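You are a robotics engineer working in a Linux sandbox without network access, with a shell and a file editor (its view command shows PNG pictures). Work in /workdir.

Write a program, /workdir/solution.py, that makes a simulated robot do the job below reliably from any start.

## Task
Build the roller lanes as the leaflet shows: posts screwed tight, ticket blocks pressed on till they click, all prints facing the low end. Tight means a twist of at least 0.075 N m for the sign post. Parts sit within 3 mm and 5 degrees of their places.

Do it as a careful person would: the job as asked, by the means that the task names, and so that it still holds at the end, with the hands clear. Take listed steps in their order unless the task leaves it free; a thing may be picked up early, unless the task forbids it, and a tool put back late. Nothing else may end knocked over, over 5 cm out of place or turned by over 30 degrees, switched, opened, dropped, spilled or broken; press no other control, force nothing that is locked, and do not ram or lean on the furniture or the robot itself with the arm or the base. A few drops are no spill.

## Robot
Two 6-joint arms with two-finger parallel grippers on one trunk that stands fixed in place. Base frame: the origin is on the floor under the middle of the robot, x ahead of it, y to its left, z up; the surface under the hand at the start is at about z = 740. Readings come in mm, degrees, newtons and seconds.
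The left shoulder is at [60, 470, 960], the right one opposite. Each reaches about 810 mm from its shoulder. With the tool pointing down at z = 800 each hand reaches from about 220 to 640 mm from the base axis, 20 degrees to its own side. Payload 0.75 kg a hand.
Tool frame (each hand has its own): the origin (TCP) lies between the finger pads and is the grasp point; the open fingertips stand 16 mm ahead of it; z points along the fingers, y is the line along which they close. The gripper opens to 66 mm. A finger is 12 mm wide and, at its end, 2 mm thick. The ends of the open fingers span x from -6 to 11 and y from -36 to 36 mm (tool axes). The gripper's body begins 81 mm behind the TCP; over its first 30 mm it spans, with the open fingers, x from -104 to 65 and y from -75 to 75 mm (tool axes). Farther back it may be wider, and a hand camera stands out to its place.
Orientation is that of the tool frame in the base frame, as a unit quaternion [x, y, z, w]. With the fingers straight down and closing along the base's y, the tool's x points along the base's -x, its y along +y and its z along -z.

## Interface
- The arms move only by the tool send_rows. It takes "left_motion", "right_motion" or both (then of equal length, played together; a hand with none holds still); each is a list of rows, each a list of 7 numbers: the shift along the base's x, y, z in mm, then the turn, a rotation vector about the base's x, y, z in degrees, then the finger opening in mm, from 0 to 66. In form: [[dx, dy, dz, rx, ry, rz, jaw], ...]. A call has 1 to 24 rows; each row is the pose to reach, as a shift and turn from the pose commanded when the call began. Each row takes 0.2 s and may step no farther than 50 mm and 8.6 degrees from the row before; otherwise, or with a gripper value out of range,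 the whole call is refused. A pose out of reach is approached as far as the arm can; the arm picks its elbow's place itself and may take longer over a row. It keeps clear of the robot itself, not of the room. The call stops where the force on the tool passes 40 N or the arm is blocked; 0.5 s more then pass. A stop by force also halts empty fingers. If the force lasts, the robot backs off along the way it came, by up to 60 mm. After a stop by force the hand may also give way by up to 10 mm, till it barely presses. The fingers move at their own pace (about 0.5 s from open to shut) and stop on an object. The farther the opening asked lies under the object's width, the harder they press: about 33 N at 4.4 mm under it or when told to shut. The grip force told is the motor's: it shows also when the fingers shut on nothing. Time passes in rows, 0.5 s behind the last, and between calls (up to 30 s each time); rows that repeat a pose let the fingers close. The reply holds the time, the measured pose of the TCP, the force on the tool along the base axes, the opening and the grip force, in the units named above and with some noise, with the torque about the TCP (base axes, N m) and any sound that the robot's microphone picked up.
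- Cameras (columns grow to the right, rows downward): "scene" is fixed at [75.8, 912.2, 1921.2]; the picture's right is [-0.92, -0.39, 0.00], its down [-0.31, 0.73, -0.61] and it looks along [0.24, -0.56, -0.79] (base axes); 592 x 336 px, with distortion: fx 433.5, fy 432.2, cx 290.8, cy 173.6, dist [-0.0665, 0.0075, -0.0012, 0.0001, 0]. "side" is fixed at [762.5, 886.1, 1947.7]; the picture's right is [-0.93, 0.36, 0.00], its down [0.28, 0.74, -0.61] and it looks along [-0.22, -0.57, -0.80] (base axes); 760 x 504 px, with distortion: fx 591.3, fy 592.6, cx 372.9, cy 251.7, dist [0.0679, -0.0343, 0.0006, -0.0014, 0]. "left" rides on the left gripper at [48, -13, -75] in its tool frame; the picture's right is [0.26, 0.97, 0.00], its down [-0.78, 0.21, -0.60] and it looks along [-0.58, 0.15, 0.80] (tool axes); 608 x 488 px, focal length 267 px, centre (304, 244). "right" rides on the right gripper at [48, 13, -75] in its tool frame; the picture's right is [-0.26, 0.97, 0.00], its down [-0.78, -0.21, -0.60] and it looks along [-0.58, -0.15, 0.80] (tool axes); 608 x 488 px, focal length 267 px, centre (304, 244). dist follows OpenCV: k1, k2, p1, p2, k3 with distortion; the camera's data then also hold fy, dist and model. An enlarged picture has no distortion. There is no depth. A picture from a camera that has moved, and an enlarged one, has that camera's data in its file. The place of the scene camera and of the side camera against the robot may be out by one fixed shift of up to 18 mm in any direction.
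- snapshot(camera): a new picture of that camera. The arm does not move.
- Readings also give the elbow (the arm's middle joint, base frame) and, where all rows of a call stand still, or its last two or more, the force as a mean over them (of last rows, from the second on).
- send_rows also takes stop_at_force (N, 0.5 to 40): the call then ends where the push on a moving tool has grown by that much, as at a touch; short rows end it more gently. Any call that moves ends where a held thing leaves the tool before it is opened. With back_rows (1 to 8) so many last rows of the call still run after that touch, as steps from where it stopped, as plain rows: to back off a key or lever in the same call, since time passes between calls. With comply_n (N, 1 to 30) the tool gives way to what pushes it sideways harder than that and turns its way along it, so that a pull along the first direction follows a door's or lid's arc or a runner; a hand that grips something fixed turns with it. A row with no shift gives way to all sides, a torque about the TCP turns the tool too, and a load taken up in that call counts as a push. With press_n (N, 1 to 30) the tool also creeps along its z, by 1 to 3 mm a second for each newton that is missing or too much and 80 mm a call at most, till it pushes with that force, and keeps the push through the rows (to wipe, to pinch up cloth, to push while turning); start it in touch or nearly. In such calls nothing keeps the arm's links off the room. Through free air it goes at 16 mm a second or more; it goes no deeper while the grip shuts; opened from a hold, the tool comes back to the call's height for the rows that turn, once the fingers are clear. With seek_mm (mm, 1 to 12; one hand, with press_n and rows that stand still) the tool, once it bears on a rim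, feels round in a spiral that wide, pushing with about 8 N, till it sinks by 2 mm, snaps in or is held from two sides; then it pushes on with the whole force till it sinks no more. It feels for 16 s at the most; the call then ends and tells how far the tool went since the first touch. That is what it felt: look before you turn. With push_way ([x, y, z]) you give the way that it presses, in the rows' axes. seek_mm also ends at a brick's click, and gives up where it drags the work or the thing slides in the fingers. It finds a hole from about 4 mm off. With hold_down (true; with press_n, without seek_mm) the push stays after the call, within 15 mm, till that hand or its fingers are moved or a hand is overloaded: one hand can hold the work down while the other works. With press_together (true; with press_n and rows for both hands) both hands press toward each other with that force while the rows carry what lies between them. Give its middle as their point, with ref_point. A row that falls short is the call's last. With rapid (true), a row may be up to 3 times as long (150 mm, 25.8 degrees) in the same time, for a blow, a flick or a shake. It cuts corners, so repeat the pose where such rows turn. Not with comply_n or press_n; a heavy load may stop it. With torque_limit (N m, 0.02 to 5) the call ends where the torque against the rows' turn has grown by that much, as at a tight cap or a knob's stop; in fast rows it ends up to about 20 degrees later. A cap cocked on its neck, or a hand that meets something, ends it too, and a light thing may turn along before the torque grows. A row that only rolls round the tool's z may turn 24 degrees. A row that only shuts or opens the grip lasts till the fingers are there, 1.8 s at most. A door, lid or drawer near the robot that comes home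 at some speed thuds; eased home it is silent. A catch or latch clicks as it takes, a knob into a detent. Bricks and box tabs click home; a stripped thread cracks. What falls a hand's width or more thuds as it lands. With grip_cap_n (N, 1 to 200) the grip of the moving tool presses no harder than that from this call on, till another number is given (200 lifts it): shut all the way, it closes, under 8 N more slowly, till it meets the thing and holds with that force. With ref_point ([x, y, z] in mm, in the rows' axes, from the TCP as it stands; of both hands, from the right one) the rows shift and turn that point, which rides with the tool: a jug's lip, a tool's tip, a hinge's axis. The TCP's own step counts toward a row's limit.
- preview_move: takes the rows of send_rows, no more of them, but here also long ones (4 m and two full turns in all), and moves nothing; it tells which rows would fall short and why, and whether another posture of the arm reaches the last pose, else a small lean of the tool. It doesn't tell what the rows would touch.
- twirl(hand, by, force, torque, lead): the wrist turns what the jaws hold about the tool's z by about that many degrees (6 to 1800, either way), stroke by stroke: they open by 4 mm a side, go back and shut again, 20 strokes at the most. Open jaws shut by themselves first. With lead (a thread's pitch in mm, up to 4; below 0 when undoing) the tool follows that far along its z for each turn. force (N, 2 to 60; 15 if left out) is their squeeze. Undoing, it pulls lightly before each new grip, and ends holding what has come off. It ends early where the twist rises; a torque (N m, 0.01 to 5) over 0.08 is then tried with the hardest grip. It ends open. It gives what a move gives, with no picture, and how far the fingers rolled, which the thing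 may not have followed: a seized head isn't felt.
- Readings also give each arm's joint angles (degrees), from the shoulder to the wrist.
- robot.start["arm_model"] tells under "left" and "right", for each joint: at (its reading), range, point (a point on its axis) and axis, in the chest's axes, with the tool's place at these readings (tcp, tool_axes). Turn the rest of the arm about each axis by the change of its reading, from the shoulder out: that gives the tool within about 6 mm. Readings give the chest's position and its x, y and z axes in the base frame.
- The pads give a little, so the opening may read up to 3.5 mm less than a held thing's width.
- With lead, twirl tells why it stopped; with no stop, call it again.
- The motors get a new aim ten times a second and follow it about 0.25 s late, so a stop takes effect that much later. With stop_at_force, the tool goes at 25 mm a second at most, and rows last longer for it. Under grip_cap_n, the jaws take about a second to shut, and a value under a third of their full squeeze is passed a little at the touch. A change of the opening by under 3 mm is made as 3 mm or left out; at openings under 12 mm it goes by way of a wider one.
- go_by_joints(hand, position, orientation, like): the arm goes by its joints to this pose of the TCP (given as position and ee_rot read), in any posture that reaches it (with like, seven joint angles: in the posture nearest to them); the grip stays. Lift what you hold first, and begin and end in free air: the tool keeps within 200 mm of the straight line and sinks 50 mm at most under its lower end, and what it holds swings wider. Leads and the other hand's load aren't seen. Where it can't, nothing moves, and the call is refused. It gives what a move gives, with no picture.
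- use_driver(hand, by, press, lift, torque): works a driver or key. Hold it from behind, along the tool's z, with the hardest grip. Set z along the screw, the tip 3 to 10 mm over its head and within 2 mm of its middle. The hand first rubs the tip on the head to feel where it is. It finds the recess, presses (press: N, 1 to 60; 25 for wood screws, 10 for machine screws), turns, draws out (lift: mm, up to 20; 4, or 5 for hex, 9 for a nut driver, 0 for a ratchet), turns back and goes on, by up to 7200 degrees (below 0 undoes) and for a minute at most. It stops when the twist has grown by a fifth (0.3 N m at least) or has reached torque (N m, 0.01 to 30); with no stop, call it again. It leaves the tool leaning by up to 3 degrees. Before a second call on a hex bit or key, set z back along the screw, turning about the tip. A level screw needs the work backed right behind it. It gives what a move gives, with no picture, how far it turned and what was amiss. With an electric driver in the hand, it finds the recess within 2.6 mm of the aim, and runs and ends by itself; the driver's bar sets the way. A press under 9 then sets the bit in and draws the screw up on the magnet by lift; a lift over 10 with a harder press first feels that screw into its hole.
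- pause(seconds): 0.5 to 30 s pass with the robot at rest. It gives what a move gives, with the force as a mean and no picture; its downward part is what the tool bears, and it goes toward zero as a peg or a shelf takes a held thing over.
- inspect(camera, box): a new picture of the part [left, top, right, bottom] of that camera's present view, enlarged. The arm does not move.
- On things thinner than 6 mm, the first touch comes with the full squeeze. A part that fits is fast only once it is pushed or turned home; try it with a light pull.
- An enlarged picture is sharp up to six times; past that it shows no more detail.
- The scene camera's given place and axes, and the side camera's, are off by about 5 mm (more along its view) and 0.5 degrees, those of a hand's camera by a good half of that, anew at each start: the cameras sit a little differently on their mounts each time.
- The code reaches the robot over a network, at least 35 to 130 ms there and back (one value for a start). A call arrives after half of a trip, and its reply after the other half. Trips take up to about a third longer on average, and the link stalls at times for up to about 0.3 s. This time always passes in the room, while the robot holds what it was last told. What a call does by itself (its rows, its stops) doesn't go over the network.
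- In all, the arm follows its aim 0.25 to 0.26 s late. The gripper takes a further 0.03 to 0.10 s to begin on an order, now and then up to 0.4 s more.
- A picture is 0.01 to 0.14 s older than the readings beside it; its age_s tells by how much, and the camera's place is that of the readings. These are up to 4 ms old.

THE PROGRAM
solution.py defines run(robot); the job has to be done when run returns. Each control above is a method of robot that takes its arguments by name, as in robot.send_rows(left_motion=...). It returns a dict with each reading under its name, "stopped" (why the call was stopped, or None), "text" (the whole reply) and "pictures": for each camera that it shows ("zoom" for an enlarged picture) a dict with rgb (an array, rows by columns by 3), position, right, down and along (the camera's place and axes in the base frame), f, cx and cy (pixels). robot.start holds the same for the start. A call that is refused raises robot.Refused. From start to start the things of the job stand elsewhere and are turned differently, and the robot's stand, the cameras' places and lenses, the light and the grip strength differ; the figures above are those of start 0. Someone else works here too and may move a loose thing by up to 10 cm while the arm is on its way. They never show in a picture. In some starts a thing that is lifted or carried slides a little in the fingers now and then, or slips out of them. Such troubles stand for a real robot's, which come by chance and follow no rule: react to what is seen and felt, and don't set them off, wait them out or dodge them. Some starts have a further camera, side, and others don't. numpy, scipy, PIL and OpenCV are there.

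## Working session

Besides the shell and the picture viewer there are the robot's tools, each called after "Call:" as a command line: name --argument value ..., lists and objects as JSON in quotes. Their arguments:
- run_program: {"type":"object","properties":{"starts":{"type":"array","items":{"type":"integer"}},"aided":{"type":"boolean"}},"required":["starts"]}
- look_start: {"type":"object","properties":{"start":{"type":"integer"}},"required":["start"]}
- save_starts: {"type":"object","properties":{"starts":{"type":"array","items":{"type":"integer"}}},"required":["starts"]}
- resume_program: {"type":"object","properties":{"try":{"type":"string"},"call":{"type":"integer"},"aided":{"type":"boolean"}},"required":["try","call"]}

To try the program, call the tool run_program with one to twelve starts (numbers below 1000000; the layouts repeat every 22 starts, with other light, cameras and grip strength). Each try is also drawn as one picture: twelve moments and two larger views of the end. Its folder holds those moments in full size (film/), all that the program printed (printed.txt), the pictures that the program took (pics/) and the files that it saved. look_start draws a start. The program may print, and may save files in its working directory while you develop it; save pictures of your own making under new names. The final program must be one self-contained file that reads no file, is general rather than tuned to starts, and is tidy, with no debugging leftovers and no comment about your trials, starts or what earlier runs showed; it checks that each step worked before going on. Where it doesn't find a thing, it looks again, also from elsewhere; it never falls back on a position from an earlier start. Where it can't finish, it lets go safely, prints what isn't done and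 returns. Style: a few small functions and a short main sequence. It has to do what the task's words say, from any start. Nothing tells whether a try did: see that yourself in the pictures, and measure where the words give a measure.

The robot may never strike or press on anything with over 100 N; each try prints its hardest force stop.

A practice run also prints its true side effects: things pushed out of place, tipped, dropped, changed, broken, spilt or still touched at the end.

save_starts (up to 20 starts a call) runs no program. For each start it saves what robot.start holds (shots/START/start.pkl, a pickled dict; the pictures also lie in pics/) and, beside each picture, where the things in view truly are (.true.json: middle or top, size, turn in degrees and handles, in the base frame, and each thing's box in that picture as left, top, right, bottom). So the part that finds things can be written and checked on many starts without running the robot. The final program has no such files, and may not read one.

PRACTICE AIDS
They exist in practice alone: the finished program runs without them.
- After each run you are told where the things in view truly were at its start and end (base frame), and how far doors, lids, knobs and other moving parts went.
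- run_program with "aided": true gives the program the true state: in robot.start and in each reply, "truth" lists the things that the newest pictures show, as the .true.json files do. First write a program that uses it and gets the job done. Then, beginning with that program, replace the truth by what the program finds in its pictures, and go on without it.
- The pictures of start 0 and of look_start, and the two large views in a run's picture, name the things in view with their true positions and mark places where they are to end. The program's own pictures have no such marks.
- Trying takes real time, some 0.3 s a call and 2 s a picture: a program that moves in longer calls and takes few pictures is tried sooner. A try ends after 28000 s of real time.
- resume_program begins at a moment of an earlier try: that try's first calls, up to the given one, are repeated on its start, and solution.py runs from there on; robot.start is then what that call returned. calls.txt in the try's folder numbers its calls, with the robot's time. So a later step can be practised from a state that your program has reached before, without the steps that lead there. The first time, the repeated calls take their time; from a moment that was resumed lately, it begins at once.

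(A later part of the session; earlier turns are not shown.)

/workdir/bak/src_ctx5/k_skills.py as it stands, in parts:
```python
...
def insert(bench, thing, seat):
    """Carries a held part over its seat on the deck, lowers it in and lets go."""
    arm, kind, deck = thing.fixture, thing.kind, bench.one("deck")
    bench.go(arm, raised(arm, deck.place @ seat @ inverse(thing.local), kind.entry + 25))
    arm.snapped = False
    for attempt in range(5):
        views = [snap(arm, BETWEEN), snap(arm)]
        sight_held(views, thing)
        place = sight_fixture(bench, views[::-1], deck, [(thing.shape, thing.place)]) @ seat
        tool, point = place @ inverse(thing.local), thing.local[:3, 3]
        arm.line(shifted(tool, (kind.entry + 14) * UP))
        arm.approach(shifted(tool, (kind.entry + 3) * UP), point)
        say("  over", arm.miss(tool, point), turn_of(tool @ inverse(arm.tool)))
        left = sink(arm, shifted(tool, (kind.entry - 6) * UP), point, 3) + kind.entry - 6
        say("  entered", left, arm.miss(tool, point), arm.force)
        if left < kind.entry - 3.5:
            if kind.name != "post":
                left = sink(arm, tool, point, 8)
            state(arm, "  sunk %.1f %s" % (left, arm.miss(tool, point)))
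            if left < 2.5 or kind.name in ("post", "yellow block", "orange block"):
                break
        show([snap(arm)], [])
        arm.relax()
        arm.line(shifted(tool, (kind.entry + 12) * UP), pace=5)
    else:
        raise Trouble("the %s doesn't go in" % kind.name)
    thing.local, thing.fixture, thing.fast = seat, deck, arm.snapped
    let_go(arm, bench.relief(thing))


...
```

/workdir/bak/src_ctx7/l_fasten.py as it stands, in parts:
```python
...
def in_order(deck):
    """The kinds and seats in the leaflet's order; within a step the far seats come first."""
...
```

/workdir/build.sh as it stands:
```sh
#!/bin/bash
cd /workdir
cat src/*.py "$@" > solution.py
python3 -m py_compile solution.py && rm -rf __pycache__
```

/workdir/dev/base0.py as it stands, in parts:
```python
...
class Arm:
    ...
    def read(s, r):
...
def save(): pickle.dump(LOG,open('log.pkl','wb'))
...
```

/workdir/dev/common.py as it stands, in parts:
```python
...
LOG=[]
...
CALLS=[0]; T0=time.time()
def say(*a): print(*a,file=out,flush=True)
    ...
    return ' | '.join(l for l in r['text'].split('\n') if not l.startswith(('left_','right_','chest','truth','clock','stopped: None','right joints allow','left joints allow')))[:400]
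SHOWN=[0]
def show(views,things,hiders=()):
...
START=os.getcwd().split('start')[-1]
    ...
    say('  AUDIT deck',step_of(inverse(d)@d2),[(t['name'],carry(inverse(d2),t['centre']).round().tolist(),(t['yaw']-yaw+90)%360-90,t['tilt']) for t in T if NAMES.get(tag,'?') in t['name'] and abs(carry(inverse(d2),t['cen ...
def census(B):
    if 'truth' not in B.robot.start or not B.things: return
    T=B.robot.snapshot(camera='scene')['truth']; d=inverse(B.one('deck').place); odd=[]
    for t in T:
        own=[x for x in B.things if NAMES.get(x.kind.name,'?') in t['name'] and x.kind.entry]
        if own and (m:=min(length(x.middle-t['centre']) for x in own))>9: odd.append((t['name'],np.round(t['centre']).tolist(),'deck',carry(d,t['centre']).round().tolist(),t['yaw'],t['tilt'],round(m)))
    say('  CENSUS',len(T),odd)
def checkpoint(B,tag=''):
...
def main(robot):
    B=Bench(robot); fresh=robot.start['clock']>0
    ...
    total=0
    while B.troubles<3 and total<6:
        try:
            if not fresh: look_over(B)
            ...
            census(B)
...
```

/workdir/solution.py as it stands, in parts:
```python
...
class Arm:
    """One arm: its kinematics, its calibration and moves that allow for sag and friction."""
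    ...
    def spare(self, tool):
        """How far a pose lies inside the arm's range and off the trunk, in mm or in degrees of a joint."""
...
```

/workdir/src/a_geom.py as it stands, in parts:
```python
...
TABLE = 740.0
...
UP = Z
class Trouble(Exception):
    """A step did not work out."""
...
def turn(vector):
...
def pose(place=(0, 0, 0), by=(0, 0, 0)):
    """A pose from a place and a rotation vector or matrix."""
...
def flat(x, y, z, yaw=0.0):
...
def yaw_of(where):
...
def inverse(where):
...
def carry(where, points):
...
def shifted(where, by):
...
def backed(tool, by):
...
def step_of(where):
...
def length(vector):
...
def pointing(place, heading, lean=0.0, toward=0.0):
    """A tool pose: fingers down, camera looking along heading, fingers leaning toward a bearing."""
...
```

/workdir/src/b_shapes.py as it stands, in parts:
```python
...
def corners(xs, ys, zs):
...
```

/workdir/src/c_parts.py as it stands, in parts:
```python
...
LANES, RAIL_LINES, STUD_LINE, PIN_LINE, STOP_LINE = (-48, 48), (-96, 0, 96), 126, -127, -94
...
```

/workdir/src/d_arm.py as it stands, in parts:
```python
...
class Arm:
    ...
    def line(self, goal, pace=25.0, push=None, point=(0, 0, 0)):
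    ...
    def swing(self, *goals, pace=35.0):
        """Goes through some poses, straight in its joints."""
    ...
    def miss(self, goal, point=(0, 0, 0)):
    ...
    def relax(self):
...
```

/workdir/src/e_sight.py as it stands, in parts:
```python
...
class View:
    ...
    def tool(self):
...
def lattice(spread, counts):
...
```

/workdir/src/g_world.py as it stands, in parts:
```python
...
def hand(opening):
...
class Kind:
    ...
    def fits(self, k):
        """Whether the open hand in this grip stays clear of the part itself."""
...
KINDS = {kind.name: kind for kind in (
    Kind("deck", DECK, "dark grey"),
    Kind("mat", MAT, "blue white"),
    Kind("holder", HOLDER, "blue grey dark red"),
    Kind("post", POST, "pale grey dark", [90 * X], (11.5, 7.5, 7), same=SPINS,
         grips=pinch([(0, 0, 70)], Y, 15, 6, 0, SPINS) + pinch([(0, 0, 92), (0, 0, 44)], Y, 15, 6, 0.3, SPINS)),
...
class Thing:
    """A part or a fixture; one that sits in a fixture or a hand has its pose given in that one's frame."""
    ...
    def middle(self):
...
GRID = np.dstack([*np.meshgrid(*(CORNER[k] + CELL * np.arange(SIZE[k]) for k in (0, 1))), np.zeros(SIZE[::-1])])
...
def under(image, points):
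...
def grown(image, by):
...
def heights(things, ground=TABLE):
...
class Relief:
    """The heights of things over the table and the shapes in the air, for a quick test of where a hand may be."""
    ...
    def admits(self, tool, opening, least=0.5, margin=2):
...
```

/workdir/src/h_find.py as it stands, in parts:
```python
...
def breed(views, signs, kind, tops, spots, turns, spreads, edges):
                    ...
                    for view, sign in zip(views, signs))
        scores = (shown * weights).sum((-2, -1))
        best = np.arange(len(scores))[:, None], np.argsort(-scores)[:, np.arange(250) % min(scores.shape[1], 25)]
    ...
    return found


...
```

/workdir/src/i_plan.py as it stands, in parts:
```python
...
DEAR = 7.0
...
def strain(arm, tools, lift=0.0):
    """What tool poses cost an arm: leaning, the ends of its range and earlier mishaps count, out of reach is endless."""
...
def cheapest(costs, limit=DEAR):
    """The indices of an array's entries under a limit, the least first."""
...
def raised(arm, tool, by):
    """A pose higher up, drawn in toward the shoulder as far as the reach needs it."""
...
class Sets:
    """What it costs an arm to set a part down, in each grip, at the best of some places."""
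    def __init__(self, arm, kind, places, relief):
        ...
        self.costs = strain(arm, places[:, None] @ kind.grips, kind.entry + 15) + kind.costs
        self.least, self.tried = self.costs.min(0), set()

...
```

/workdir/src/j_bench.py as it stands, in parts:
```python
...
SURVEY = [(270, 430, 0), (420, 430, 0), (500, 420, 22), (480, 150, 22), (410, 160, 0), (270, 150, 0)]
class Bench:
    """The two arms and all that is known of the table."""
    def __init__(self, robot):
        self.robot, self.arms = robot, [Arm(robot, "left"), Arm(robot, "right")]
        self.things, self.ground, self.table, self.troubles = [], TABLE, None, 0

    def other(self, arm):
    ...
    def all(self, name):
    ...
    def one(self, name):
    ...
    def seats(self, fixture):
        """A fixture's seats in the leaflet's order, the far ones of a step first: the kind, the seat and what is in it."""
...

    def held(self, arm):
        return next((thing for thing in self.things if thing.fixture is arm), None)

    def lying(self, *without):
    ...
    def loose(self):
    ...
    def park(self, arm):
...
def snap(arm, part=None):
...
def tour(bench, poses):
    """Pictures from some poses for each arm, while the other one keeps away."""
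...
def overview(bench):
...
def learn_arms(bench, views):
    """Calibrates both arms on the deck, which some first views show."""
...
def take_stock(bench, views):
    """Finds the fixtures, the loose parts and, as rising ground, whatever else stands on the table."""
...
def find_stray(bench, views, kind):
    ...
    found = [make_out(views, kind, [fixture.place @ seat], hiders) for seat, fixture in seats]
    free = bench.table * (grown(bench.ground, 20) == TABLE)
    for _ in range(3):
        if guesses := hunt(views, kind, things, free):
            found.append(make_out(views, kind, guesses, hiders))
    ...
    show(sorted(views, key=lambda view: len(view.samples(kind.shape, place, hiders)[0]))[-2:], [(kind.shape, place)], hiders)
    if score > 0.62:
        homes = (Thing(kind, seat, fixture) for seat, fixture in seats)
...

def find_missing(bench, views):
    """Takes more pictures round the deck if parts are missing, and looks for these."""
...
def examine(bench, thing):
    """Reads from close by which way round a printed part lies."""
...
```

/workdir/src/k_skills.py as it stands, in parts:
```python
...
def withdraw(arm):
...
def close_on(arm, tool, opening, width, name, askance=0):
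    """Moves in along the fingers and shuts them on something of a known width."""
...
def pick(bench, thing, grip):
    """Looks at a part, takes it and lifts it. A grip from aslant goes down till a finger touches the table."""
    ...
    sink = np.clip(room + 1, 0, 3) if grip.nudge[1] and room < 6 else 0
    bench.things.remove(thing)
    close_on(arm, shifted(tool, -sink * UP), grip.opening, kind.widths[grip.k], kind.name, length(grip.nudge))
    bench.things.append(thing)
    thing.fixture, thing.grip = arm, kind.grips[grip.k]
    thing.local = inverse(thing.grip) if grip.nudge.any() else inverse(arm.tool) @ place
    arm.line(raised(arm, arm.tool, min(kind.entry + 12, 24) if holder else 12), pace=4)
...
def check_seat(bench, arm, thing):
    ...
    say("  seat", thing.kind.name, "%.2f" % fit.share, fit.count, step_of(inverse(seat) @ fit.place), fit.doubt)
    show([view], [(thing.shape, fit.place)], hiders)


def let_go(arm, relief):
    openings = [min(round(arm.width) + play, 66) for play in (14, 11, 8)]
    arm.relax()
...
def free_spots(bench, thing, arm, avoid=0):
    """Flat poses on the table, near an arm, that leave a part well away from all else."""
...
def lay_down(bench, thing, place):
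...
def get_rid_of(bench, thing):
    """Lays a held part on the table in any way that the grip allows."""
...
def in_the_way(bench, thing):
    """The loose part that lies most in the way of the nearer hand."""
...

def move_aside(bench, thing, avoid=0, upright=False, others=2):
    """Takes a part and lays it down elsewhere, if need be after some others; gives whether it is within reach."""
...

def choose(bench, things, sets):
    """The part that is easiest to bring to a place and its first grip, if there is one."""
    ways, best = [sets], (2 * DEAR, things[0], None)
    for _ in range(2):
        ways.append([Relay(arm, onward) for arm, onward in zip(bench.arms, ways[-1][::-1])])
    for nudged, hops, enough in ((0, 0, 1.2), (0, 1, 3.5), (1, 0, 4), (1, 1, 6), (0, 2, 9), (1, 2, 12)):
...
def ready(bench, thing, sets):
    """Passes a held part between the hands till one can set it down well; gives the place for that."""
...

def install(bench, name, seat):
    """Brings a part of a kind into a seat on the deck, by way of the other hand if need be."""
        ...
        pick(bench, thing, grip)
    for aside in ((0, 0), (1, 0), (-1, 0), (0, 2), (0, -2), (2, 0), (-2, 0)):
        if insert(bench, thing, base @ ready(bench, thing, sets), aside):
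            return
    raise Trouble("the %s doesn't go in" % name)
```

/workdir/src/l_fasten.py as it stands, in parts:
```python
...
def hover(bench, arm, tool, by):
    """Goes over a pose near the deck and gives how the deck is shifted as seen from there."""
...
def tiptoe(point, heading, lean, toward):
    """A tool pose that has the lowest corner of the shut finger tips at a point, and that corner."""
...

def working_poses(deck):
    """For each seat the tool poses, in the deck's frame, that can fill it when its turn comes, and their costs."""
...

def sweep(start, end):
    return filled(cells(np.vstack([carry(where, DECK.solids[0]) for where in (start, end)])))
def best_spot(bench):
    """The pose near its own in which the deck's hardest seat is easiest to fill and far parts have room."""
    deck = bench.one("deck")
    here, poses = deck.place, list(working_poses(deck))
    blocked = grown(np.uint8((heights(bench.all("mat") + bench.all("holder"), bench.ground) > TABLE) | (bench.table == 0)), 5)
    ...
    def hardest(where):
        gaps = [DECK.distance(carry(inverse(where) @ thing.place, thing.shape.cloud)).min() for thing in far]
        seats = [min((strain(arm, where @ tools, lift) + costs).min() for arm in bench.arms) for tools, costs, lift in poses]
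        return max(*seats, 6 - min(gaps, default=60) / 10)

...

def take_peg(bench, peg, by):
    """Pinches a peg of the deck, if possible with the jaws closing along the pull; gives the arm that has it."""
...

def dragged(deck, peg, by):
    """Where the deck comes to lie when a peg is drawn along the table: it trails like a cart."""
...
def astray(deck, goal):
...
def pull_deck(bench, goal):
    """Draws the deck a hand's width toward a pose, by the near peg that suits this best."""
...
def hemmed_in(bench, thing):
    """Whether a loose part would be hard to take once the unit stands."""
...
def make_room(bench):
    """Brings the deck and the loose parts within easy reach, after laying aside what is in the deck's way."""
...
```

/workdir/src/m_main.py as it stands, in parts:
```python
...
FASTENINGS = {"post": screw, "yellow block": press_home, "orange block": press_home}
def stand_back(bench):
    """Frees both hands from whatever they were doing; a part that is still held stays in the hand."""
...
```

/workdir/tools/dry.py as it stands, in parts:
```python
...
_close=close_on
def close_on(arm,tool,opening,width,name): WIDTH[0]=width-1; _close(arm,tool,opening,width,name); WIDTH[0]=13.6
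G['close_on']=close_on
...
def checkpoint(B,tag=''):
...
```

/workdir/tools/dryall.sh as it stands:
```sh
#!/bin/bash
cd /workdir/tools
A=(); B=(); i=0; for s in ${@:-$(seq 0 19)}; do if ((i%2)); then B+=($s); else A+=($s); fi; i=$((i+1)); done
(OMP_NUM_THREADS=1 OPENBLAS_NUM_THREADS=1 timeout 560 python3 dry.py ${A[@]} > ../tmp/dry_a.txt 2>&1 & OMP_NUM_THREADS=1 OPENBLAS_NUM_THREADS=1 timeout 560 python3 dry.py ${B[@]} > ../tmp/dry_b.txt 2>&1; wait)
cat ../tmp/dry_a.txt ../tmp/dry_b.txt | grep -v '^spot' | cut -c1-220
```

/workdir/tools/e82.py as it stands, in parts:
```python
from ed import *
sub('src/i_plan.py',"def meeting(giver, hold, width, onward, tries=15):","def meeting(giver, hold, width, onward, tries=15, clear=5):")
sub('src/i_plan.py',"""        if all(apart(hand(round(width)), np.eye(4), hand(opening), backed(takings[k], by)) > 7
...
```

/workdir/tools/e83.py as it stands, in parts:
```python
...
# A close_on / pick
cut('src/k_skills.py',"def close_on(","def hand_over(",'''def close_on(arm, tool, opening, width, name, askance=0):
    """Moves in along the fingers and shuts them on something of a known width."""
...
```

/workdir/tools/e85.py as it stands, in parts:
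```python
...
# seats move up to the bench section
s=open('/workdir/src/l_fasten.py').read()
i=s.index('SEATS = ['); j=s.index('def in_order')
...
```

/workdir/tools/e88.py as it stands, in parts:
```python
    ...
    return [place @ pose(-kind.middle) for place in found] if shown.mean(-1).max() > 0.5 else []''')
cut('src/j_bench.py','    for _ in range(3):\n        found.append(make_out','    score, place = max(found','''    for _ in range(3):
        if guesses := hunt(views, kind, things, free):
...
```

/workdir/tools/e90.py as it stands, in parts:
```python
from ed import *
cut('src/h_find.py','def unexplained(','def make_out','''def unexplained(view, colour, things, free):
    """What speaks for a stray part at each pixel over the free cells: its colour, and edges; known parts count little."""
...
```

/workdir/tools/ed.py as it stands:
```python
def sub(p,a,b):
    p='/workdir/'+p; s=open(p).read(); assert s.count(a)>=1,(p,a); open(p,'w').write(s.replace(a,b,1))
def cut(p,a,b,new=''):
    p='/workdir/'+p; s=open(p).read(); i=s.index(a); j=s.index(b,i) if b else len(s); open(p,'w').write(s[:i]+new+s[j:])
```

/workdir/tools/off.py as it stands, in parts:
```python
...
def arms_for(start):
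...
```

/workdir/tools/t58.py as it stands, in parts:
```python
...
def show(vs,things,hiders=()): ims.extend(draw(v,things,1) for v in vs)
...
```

```bash
cd /workdir/tools && cat > e91.py <<'EOF'
from ed import *
sub('src/h_find.py','scores = (shown * weights).sum((-2, -1))','scores = (shown * weights).sum((-2, -1)) * np.exp(-((spots[..., 2] - under(tops, spots)) / 70) ** 2)')
sub('src/j_bench.py','''    free = bench.table * (grown(bench.ground, 20) == TABLE)
''','''    near = length((GRID - bench.lost[kind])[..., :2]) < 220 if kind in bench.lost else True
    free = bench.table * (grown(bench.ground, 30) == TABLE) * near
''')
sub('src/j_bench.py','''    for _ in range(3):
        if guesses''','''    for _ in range(2):
        if guesses''')
sub('src/j_bench.py','''        self.things, self.ground, self.table, self.troubles = [], TABLE, None, 0
''','''        self.things, self.lost, self.ground, self.table, self.troubles = [], {}, TABLE, None, 0
''')
sub('src/j_bench.py','''    def held(self, arm):''','''    def forget(self, thing):
        self.things.remove(thing)
        self.lost[thing.kind] = thing.middle

    def held(self, arm):''')
s=open('/workdir/src/j_bench.py').read().replace('bench.lost[kind]','bench.lost[kind.name]').replace('kind in bench.lost','kind.name in bench.lost').replace('self.lost[thing.kind]','self.lost[thing.kind.name]').replace('score > 0.62','score > 0.65'); open('/workdir/src/j_bench.py','w').write(s)
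sub('src/k_skills.py','''    bench.things.remove(thing)
    close_on(arm, shifted(tool, -sink * UP), grip.opening, kind.widths[grip.k], kind.name, length(grip.nudge))
    bench.things.append(thing)
    thing.fixture, thing.grip = arm, kind.grips[grip.k]
''','''    bench.forget(thing)
    close_on(arm, shifted(tool, -sink * UP), grip.opening, kind.widths[grip.k], kind.name, length(grip.nudge))
    bench.things.append(thing)
    thing.fixture, thing.grip, thing.stray = arm, kind.grips[grip.k], False
''')
sub('src/k_skills.py','''    show([view], [(thing.shape, fit.place)], hiders)
''','''    show([view], [(thing.shape, fit.place)], hiders)
    if not thing.fast and (fit.share < 0.45 or (abs(step_of(inverse(seat) @ fit.place)) > (2.5, 2.5, 5, 4.5, 4.5, 4.5)).any()):
        bench.forget(thing)
        raise Trouble("the %s doesn't sit well" % thing.kind.name)
''')
cut('src/k_skills.py','def move_aside(','def choose','''def move_aside(bench, thing, ways=None, avoid=0, others=2):
    """Takes a part and lays it down elsewhere, if need be after some others; gives whether that could be done.

    It comes to lie in one of some ways, or else as it lies now.
    """
    rest = inverse(flat(*thing.middle[:2], carry(thing.place, thing.shape.cloud)[:, 2].min())) @ thing.place
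    spots = np.vstack([free_spots(bench, thing, arm, avoid) for arm in bench.arms])
    places = np.vstack([spots @ way for way in ways or (thing.kind.rests if thing.stray else [rest])])
    sets = [Sets(arm, thing.kind, places, bench.relief(thing)) for arm in bench.arms]
    _, grip = choose(bench, [thing], sets)
    if grip:
        pick(bench, thing, grip)
        lay_down(bench, thing, ready(bench, thing, sets))
        return True
    other = others and in_the_way(bench, thing)
    return bool(other) and move_aside(bench, other, None, avoid, 0) and move_aside(bench, thing, ways, avoid, others - 1)


''')
cut('src/k_skills.py','def install(','    for aside in','''def install(bench, kind, seat):
    """Brings a part of a kind into a seat on the deck, by way of the other hand if need be."""
    deck = bench.one("deck")
    base = inverse(deck.place)
    sets = [Sets(arm, kind, deck.place @ seat @ kind.same, bench.relief()) for arm in bench.arms]
    things = [thing for thing in bench.all(kind.name) if thing.fixture is not deck]
    if not things:
        raise Trouble("a %s is missing" % kind.name)
    thing = next((thing for thing in things if thing.fixture in bench.arms), None)
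    if not thing:
        for unread in (thing for thing in things if not thing.examined):
            examine(bench, unread)
        thing, grip = choose(bench, [thing for thing in things if thing.stray] or things, sets)
        if not grip:
            moved = move_aside(bench, thing, kind.rests[:1])
            raise Trouble("the %s lay badly" % kind.name if moved else "the %s is out of reach" % kind.name)
        pick(bench, thing, grip)
''')
sub('src/k_skills.py','''doesn't go in" % name)''','''doesn't go in" % kind.name)''')
sub('src/i_plan.py','self.least, self.tried = self.costs.min(0), set()','self.least, self.tried = self.costs.min(0, initial=np.inf), set()')

cut('src/l_fasten.py','def working_poses(','def sweep','''def working_poses(bench):
    """For each open seat the tool poses, in the deck's frame, that can fill it when its turn comes, and their costs."""
    deck = bench.one("deck")
    built = [deck]
    for kind, seat, there in bench.seats(deck):
        if not there:
            relief = Relief(built, TABLE)
            ks = [k for k, tool in enumerate(deck.place @ seat @ kind.grips)
                  if tool[2, 2] < -0.4 and relief.admits(tool, kind.opening(k, 7)) and kind.fits(k)]
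            yield seat @ kind.grips[ks], kind.costs[ks], kind.entry + 15
        built.append(Thing(kind, seat, deck))


''')
sub('src/l_fasten.py','list(working_poses(deck))','list(working_poses(bench))')
sub('src/l_fasten.py','''        seats = [min((strain(arm, where @ tools, lift) + costs).min() for arm in bench.arms) for tools, costs, lift in poses]
        return max(*seats, 6 - min(gaps, default=60) / 10)''','''        seats = [min((strain(arm, shifted(where, 6 * X) @ tools, lift) + costs).min() for arm in bench.arms)
                 for tools, costs, lift in poses]
        return max([*seats, 6 - min(gaps, default=60) / 10])''')
cut('src/l_fasten.py','def take_peg(','def dragged','''def handles(bench):
    """Where the deck can be pinched on its near side: at a bare peg, or at what is fast on it; with the widths there."""
    deck = bench.one("deck")
    pegs = [(seat[:3, 3], there) for kind, seat, there in bench.seats(deck) if kind.name in FASTENINGS]
    for peg, there in sorted(pegs, key=lambda peg: carry(deck.place, peg[0])[0])[:2]:
        if not there or there.fast:
            yield (peg + 18 * Z, there.kind.widths[0]) if there else (peg, 8)


def take_handle(bench, point, width, by):
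    """Pinches the deck at a handle, if possible with the jaws closing along the pull; gives the arm that has it."""
    deck, opening = bench.one("deck"), width + 16
    relief = Relief([thing for thing in bench.lying() if length((thing.middle - carry(deck.place, point))[:2]) > 5], bench.ground)
    bearings = yaw_of(deck.place) + np.arange(0, 360, 180 if width > 16 else 15)
    tools = np.array([tiptoe(carry(deck.place, point) + turn(toward * UP) @ (-2, 0, 2), toward + flip, lean, toward)[0]
                      for toward in bearings for flip in (0, 180) for lean in (15, 25, 35, 45)])
    costs = [strain(arm, tools, 40) + strain(arm, pose(by) @ tools) + 2 * abs(tools[:, 1, 1]) for arm in bench.arms]
    for side, n in cheapest(np.array(costs), 2 * DEAR):
        if all(relief.admits(shifted(tool, 8 * UP), opening) for tool in (tools[n], shifted(tools[n], by), backed(tools[n], 50))):
            arm = bench.arms[side]
            close_on(arm, hover(bench, arm, backed(tools[n], 35), 20) @ tools[n], opening, width, "deck")
            return arm
    raise Trouble("no hand can take hold of the deck")


''')
EOF
echo
```

```text
(no output)
```

```bash
cd /workdir/tools && python3 - <<'EOF'
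s=open('e91.py').read(); i=s.index("cut('src/l_fasten.py','def take_peg(")
s=s[:i]+'''cut('src/l_fasten.py','def take_peg(','def dragged',\'\'\'def take_hold(bench, peg, part, by):
    """Pinches a peg of the deck or the part on it, if possible with the jaws closing along the pull; gives the arm."""
    deck = bench.one("deck")
    relief = Relief([thing for thing in bench.lying() if thing is not (part or deck)], bench.ground)
    if part:
        ks = [k for k in np.flatnonzero(part.kind.costs == 0) if part.kind.fits(k)]
        tools, width = part.place @ part.kind.grips[ks], part.kind.widths[0]
    else:
        tools, width = np.array([tiptoe(carry(deck.place, peg) + turn(toward * UP) @ (-2, 0, 2), toward + flip, lean, toward)[0]
                                 for toward in range(0, 360, 15) for flip in (0, 180) for lean in (15, 25, 35, 45)]), 8
    costs = [strain(arm, tools, 40) + strain(arm, pose(by) @ tools) + 2 * abs(tools[:, 1, 1]) for arm in bench.arms]
    for side, n in cheapest(np.array(costs), 2 * DEAR):
        if all(relief.admits(tool, width + 16) for tool in (tools[n], backed(tools[n], 50))):
            arm = bench.arms[side]
            close_on(arm, hover(bench, arm, backed(tools[n], 35), 20) @ tools[n], width + 16, width, "deck")
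            return arm
    raise Trouble("no hand can take hold of the deck")


\'\'\')
cut('src/l_fasten.py','    pegs = sorted(corners(LANES','    start = arm.tool',\'\'\'    pegs = [(seat[:3, 3], part) for kind, seat, part in bench.seats(deck) if kind.name in FASTENINGS]
    pegs = sorted(pegs, key=lambda peg: carry(deck.place, peg[0])[0])[:2]
    (peg, part), by = min(itertools.product(pegs, lattice((48, 48, 0), (25, 25, 1))),
                          key=lambda way: astray(dragged(deck.place, way[0][0], way[1]), stage))
    arm = take_hold(bench, peg, part, by)
\'\'\')
sub('src/l_fasten.py',\'\'\'    arm.grip(24)
    arm.line(backed(arm.tool, 50), pace=10)\'\'\',\'\'\'    arm.grip(arm.width + 17)
    arm.line(backed(arm.tool, 50), pace=10)\'\'\')
sub('src/l_fasten.py','[Thing(KINDS[name], seat, deck) for name, seat in in_order(deck)[:-1]]','[Thing(kind, seat, deck) for kind, seat, _ in bench.seats(deck) if kind.name != "header"]')
cut('src/l_fasten.py','def make_room(','',\'\'\'def make_room(bench, needed):
    """Clears away stray parts that aren't needed next, and brings the deck and the loose parts within easy reach."""
    for thing in bench.loose():
        if thing.stray and thing.kind is not needed:
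            move_aside(bench, thing)
    if any(thing.stray for thing in bench.things):
        return
    deck, goal = bench.one("deck"), best_spot(bench)
    way = grown(sweep(deck.place, goal) * (1 - grown(sweep(deck.place, deck.place), 4)), 24)
    for thing in bench.loose():
        if (way * (heights([thing]) > TABLE)).any():
            move_aside(bench, thing, avoid=way)
    for _ in range(5):
        if astray(deck.place, goal) > 14:
            pull_deck(bench, goal)
    for thing in sorted(bench.loose(), key=lambda thing: thing.middle[0]):
        if hemmed_in(bench, thing):
            move_aside(bench, thing)
\'\'\')
sub('src/l_fasten.py','# ---------------------------------------------------------------- moving the deck','FASTENINGS = {"post": screw, "yellow block": press_home, "orange block": press_home}\\n\\n\\n# ---------------------------------------------------------------- moving the deck')
cut('src/m_main.py','FASTENINGS =','',\'\'\'def stand_back(bench):
    """Frees both hands from whatever they were doing; a part that is still held stays in the hand."""
    for arm in sorted(bench.arms, key=lambda arm: bool(bench.held(arm))):
        with suppress(Trouble):
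            arm.mishaps.append(arm.tool)
            arm.relax()
            if bench.held(arm) and arm.width < 1.2:
                bench.forget(bench.held(arm))
            if bench.held(arm):
                arm.line(raised(arm, arm.tool, 40), pace=6)
            elif length(arm.miss(arm.home)) > 30:
                arm.grip(min(arm.width + 12, 66) if arm.jaw == 0 else arm.jaw)
                withdraw(arm)
    for arm in bench.arms:
        if bench.held(arm) and bench.troubles > 1:
            get_rid_of(bench, bench.held(arm))
        bench.park(arm)
        arm.grip(0 if bench.held(arm) else 66)


def look_over(bench):
    """Finds out anew where everything is; the first time the arms are calibrated as well."""
    if bench.things:
        stand_back(bench)
    else:
        for arm in bench.arms:
            snap(arm)
            arm.swing(arm.home)
    views = overview(bench)
    if not bench.things:
        learn_arms(bench, views)
    take_stock(bench, views)
    find_missing(bench, views)
    checkpoint(bench, "stock")


def undone(bench):
    """The steps of the leaflet that are still open: the kind of part, its seat and the part if it is in there."""
    return [(kind, seat, part) for kind, seat, part in bench.seats(bench.one("deck"))
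            if not part or (kind.name in FASTENINGS and not part.fast)]


def build(bench):
    if undone(bench) and not any(map(bench.held, bench.arms)):
        make_room(bench, undone(bench)[0][0])
        checkpoint(bench, "deck")
    while steps := undone(bench):
        kind, seat, part = steps[0]
        if part:
            FASTENINGS[kind.name](bench, part)
        else:
            install(bench, kind, seat)
        if part and not part.fast:
            raise Trouble("the %s isn't fast" % kind.name)
        bench.troubles = 0
        checkpoint(bench, kind.name)
    for arm in bench.arms:
        bench.park(arm)


def give_up(bench):
    """Lays down what is held, takes the hands away and tells what is left to do."""
    with suppress(Trouble, bench.robot.Refused):
        stand_back(bench)
    steps = undone(bench) if bench.all("deck") else []
    print("Not done:", ", ".join(("fasten " if part else "set ") + kind.name for kind, _, part in steps) or "the last check")


def run(robot):
    bench = Bench(robot)
    while bench.troubles < 5:
        try:
            look_over(bench)
            return build(bench)
        except (Trouble, robot.Refused) as trouble:
            print("Trouble:", trouble)
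            bench.troubles += 1
    give_up(bench)
\'\'\')
sub('src/j_bench.py',\'\'\'    return tour(bench, lambda arm: [raised(arm, pointing((x, arm.sign * y, 1090), 0, lean), 0) for x, y, lean in SURVEY])\'\'\',\'\'\'    """Pictures of the whole table, from other headings when a trouble persists."""
    heading = (0, 0, 20, -20, 10)[bench.troubles]
    return tour(bench, lambda arm: [raised(arm, pointing((x, arm.sign * y, 1090), heading, lean), 0) for x, y, lean in SURVEY])\'\'\')
'''
open('e91.py','w').write(s)
EOF
python3 e91.py && sed -i 's/def close_on(arm,tool,opening,width,name): WIDTH\[0\]=width-1; _close(arm,tool,opening,width,name)/def close_on(arm,tool,opening,width,name,*a): WIDTH[0]=width-1; _close(arm,tool,opening,width,name,*a)/' dry.py && cat >> lr.py <<'EOF'
_restore=restore
def restore(B,d):
    _restore(B,d)
EOF
./dryall.sh 0 1 2 3 12 18 16 10
```

```text
0 OK 611 3685 103 5  r0.4 r0.4 h9.5n p5.5 p4.5 r5.7 r2.8 r0.8 r1.3 r0.8 r0.6 r2.0 r0.8 r0.6 r0.4 r1.8 y3.8 o4.0 s1.3 s0.6 h5.4 16s
2 OK 493 2757 91 2  p1.8 p0.8 r2.5 r0.4 r0.3 r1.4 r4.3 r0.7 r2.2 r0.7 r1.5 r0.6 r4.1n y3.5 o4.9 s0.4 s0.4 h1.7 15s
12 OK 670 3830 114 4  y1.9n r0.4 o3.7n r5.4n h6.7n p4.6 p5.6 r0.7 r3.3 r5.6 r1.3 r1.2 r0.9 r0.6 r0.9 r0.4 r0.6 r1.4 y0.5 o3.6 s0.6 s1.9 h6.7n 19s
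16 OK 633 3674 110 3  o1.2n r0.4 r4.5n p1.9 p4.6 r0.4 r0.9 r4.6 r1.6 r1.1 r1.2 r0.6 r0.8 r0.5 r0.8 r3.6n y5.5 o3.5 s0.4 s0.7 h6.4 18s
1 OK 549 3370 91 5  y3.0 p0.3 p0.3 r0.4 r0.3 r0.4 r0.9 r3.9 r3.5n r2.7 r4.6 r2.0 r4.4 r2.1 y5.8 o6.0n s0.5 s0.7 h1.8 19s
3 OK 564 3266 101 2  h1.9 p2.7 p1.1 r3.9 r0.6 r0.4 r1.3 r4.5 r0.8 r2.6 r0.7 r2.1 r1.3 r2.4 y3.8 o3.8 s0.6 s0.5 h3.0 16s
18 OK 565 3334 99 5  r0.4 p0.3 p0.5 r0.4 r0.7 r5.9 r1.3 r0.6 r0.9 r0.6 r0.8 r0.7 r2.1 r2.4 y7.2 o8.9 s1.4 s7.0 h2.6 15s
10 OK 634 3598 110 5  r1.4 r0.5 y3.6n p3.2 p5.6 r0.7 r4.3 r4.8 r1.2 r1.1 r0.9 r0.5 r0.7 r0.5 r0.5 r0.4 y4.8 o3.7 s0.6 s1.9 h6.7n 18s
```

```bash
cd /workdir/tools && cat > e92.py <<'EOF'
from ed import *
sub('src/l_fasten.py','''for kind, seat, part in bench.seats(deck) if kind.name in FASTENINGS]''','''for kind, seat, part in bench.seats(deck)
            if kind.name in FASTENINGS and (not part or part.fast)]''')
sub('dev/common.py','total<6:','total<LIMIT[0]:')
sub('dev/common.py','SHOWN=[0]','SHOWN=[0]; LIMIT=[7]; BENCH=[None]')
sub('dev/common.py','    total=0\n','    total=0; BENCH[0]=B\n')
sub('dev/common.py',"    say('  CENSUS',len(T),odd)","    say('  CENSUS',len(T),odd); LOG.append(dict(kind='truth',n=SHOWN[0]+1,truth=T))")
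sub('dev/common.py',"            census(B)\n    say('GAVE UP'); print('GAVE UP')","            census(B); save(B,'tr%04d.pkl'%CALLS[0])\n    give_up(B); say('GAVE UP'); print('GAVE UP')")
sub('dev/common.py',"def restore(B,d):","""def save(B,name):
    things=B.things; index=lambda f:None if f is None else f.side if isinstance(f,Arm) else things.index(f)
    pickle.dump(dict(calls=CALLS[0],arms=[{k:v for k,v in A.__dict__.items() if k not in('robot','reply')} for A in B.arms],bench={k:v for k,v in B.__dict__.items() if k not in('arms','things','robot')},things=[(t.kind.name,index(t.fixture),{k:v for k,v in t.__dict__.items() if k not in('kind','shape','fixture')}) for t in things]),open(name,'wb'))
_find_stray=find_stray
def find_stray(B,views,kind):
    save(B,'stray%03d.pkl'%(SHOWN[0]+1)); return _find_stray(B,views,kind)
def restore(B,d):""")
EOF
python3 e92.py; cat > ../dev/chaos.py <<'EOF'
LIMIT[0]=14
DICE=np.random.default_rng(int(START)+1000); DROP=[None]; DROPS=[0]; ODDS={'post':.25,'rail':.2,'roller':.15,'stop':.3,'yellow block':.25,'orange block':.25,'header':.4}
_pick=pick
def pick(B,thing,grip):
    again=thing.stray or B.troubles; _pick(B,thing,grip)
    DROP[0]=thing if not again and DICE.uniform()<ODDS[thing.kind.name] and DROPS[0]<5 else None
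_swing=Arm.swing
def swing(A,*goals,**k):
    if DROP[0] is None or DROP[0].fixture is not A: return _swing(A,*goals,**k)
    follow=A.follow; share=DICE.uniform(.35,1.1); A.follow=lambda path:follow(path[:int(share*len(path))+1])
    try: _swing(A,*goals,**k)
    finally: del A.follow
    say('DROP',DROP[0].kind.name,DROP[0].middle,'deck',carry(inverse(BENCH[0].one('deck').place),DROP[0].middle)); DROP[0]=None; DROPS[0]+=1
    A.grip(min(A.width+14,66)); A.grip(0); raise Trouble('dropped for practice')
Arm.swing=swing
EOF
cd .. && ./build.sh dev/common.py dev/chaos.py && cd tools && python3 - <<'EOF'
from off import *
for a in arms_for(0).values():
    for h in (0,20,-20,10): print(a.side,h,np.array([a.spare(raised(a,pointing((x,a.sign*y,1090),h,l),0)) for x,y,l in SURVEY]))
EOF
python3 -c "import ast;ast.parse(open('/workdir/solution.py').read())"; python3 -m pyflakes ../solution.py 2>/dev/null | head
```

```text
left 0 [26.18 27.15 51.5  36.54 17.22 26.13]
left 20 [26.18 27.15 51.5  36.54 17.22 26.13]
left -20 [26.18 27.15 51.5  36.54 17.22 26.13]
left 10 [26.18 27.15 51.5  36.54 17.22 26.13]
right 0 [26.18 27.15 51.5  36.54 17.22 26.13]
right 20 [26.18 27.15 51.5  36.54 17.22 26.13]
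right -20 [26.18 27.15 51.5  36.54 17.22 26.13]
right 10 [26.18 27.15 51.5  36.54 17.22 26.13]
```

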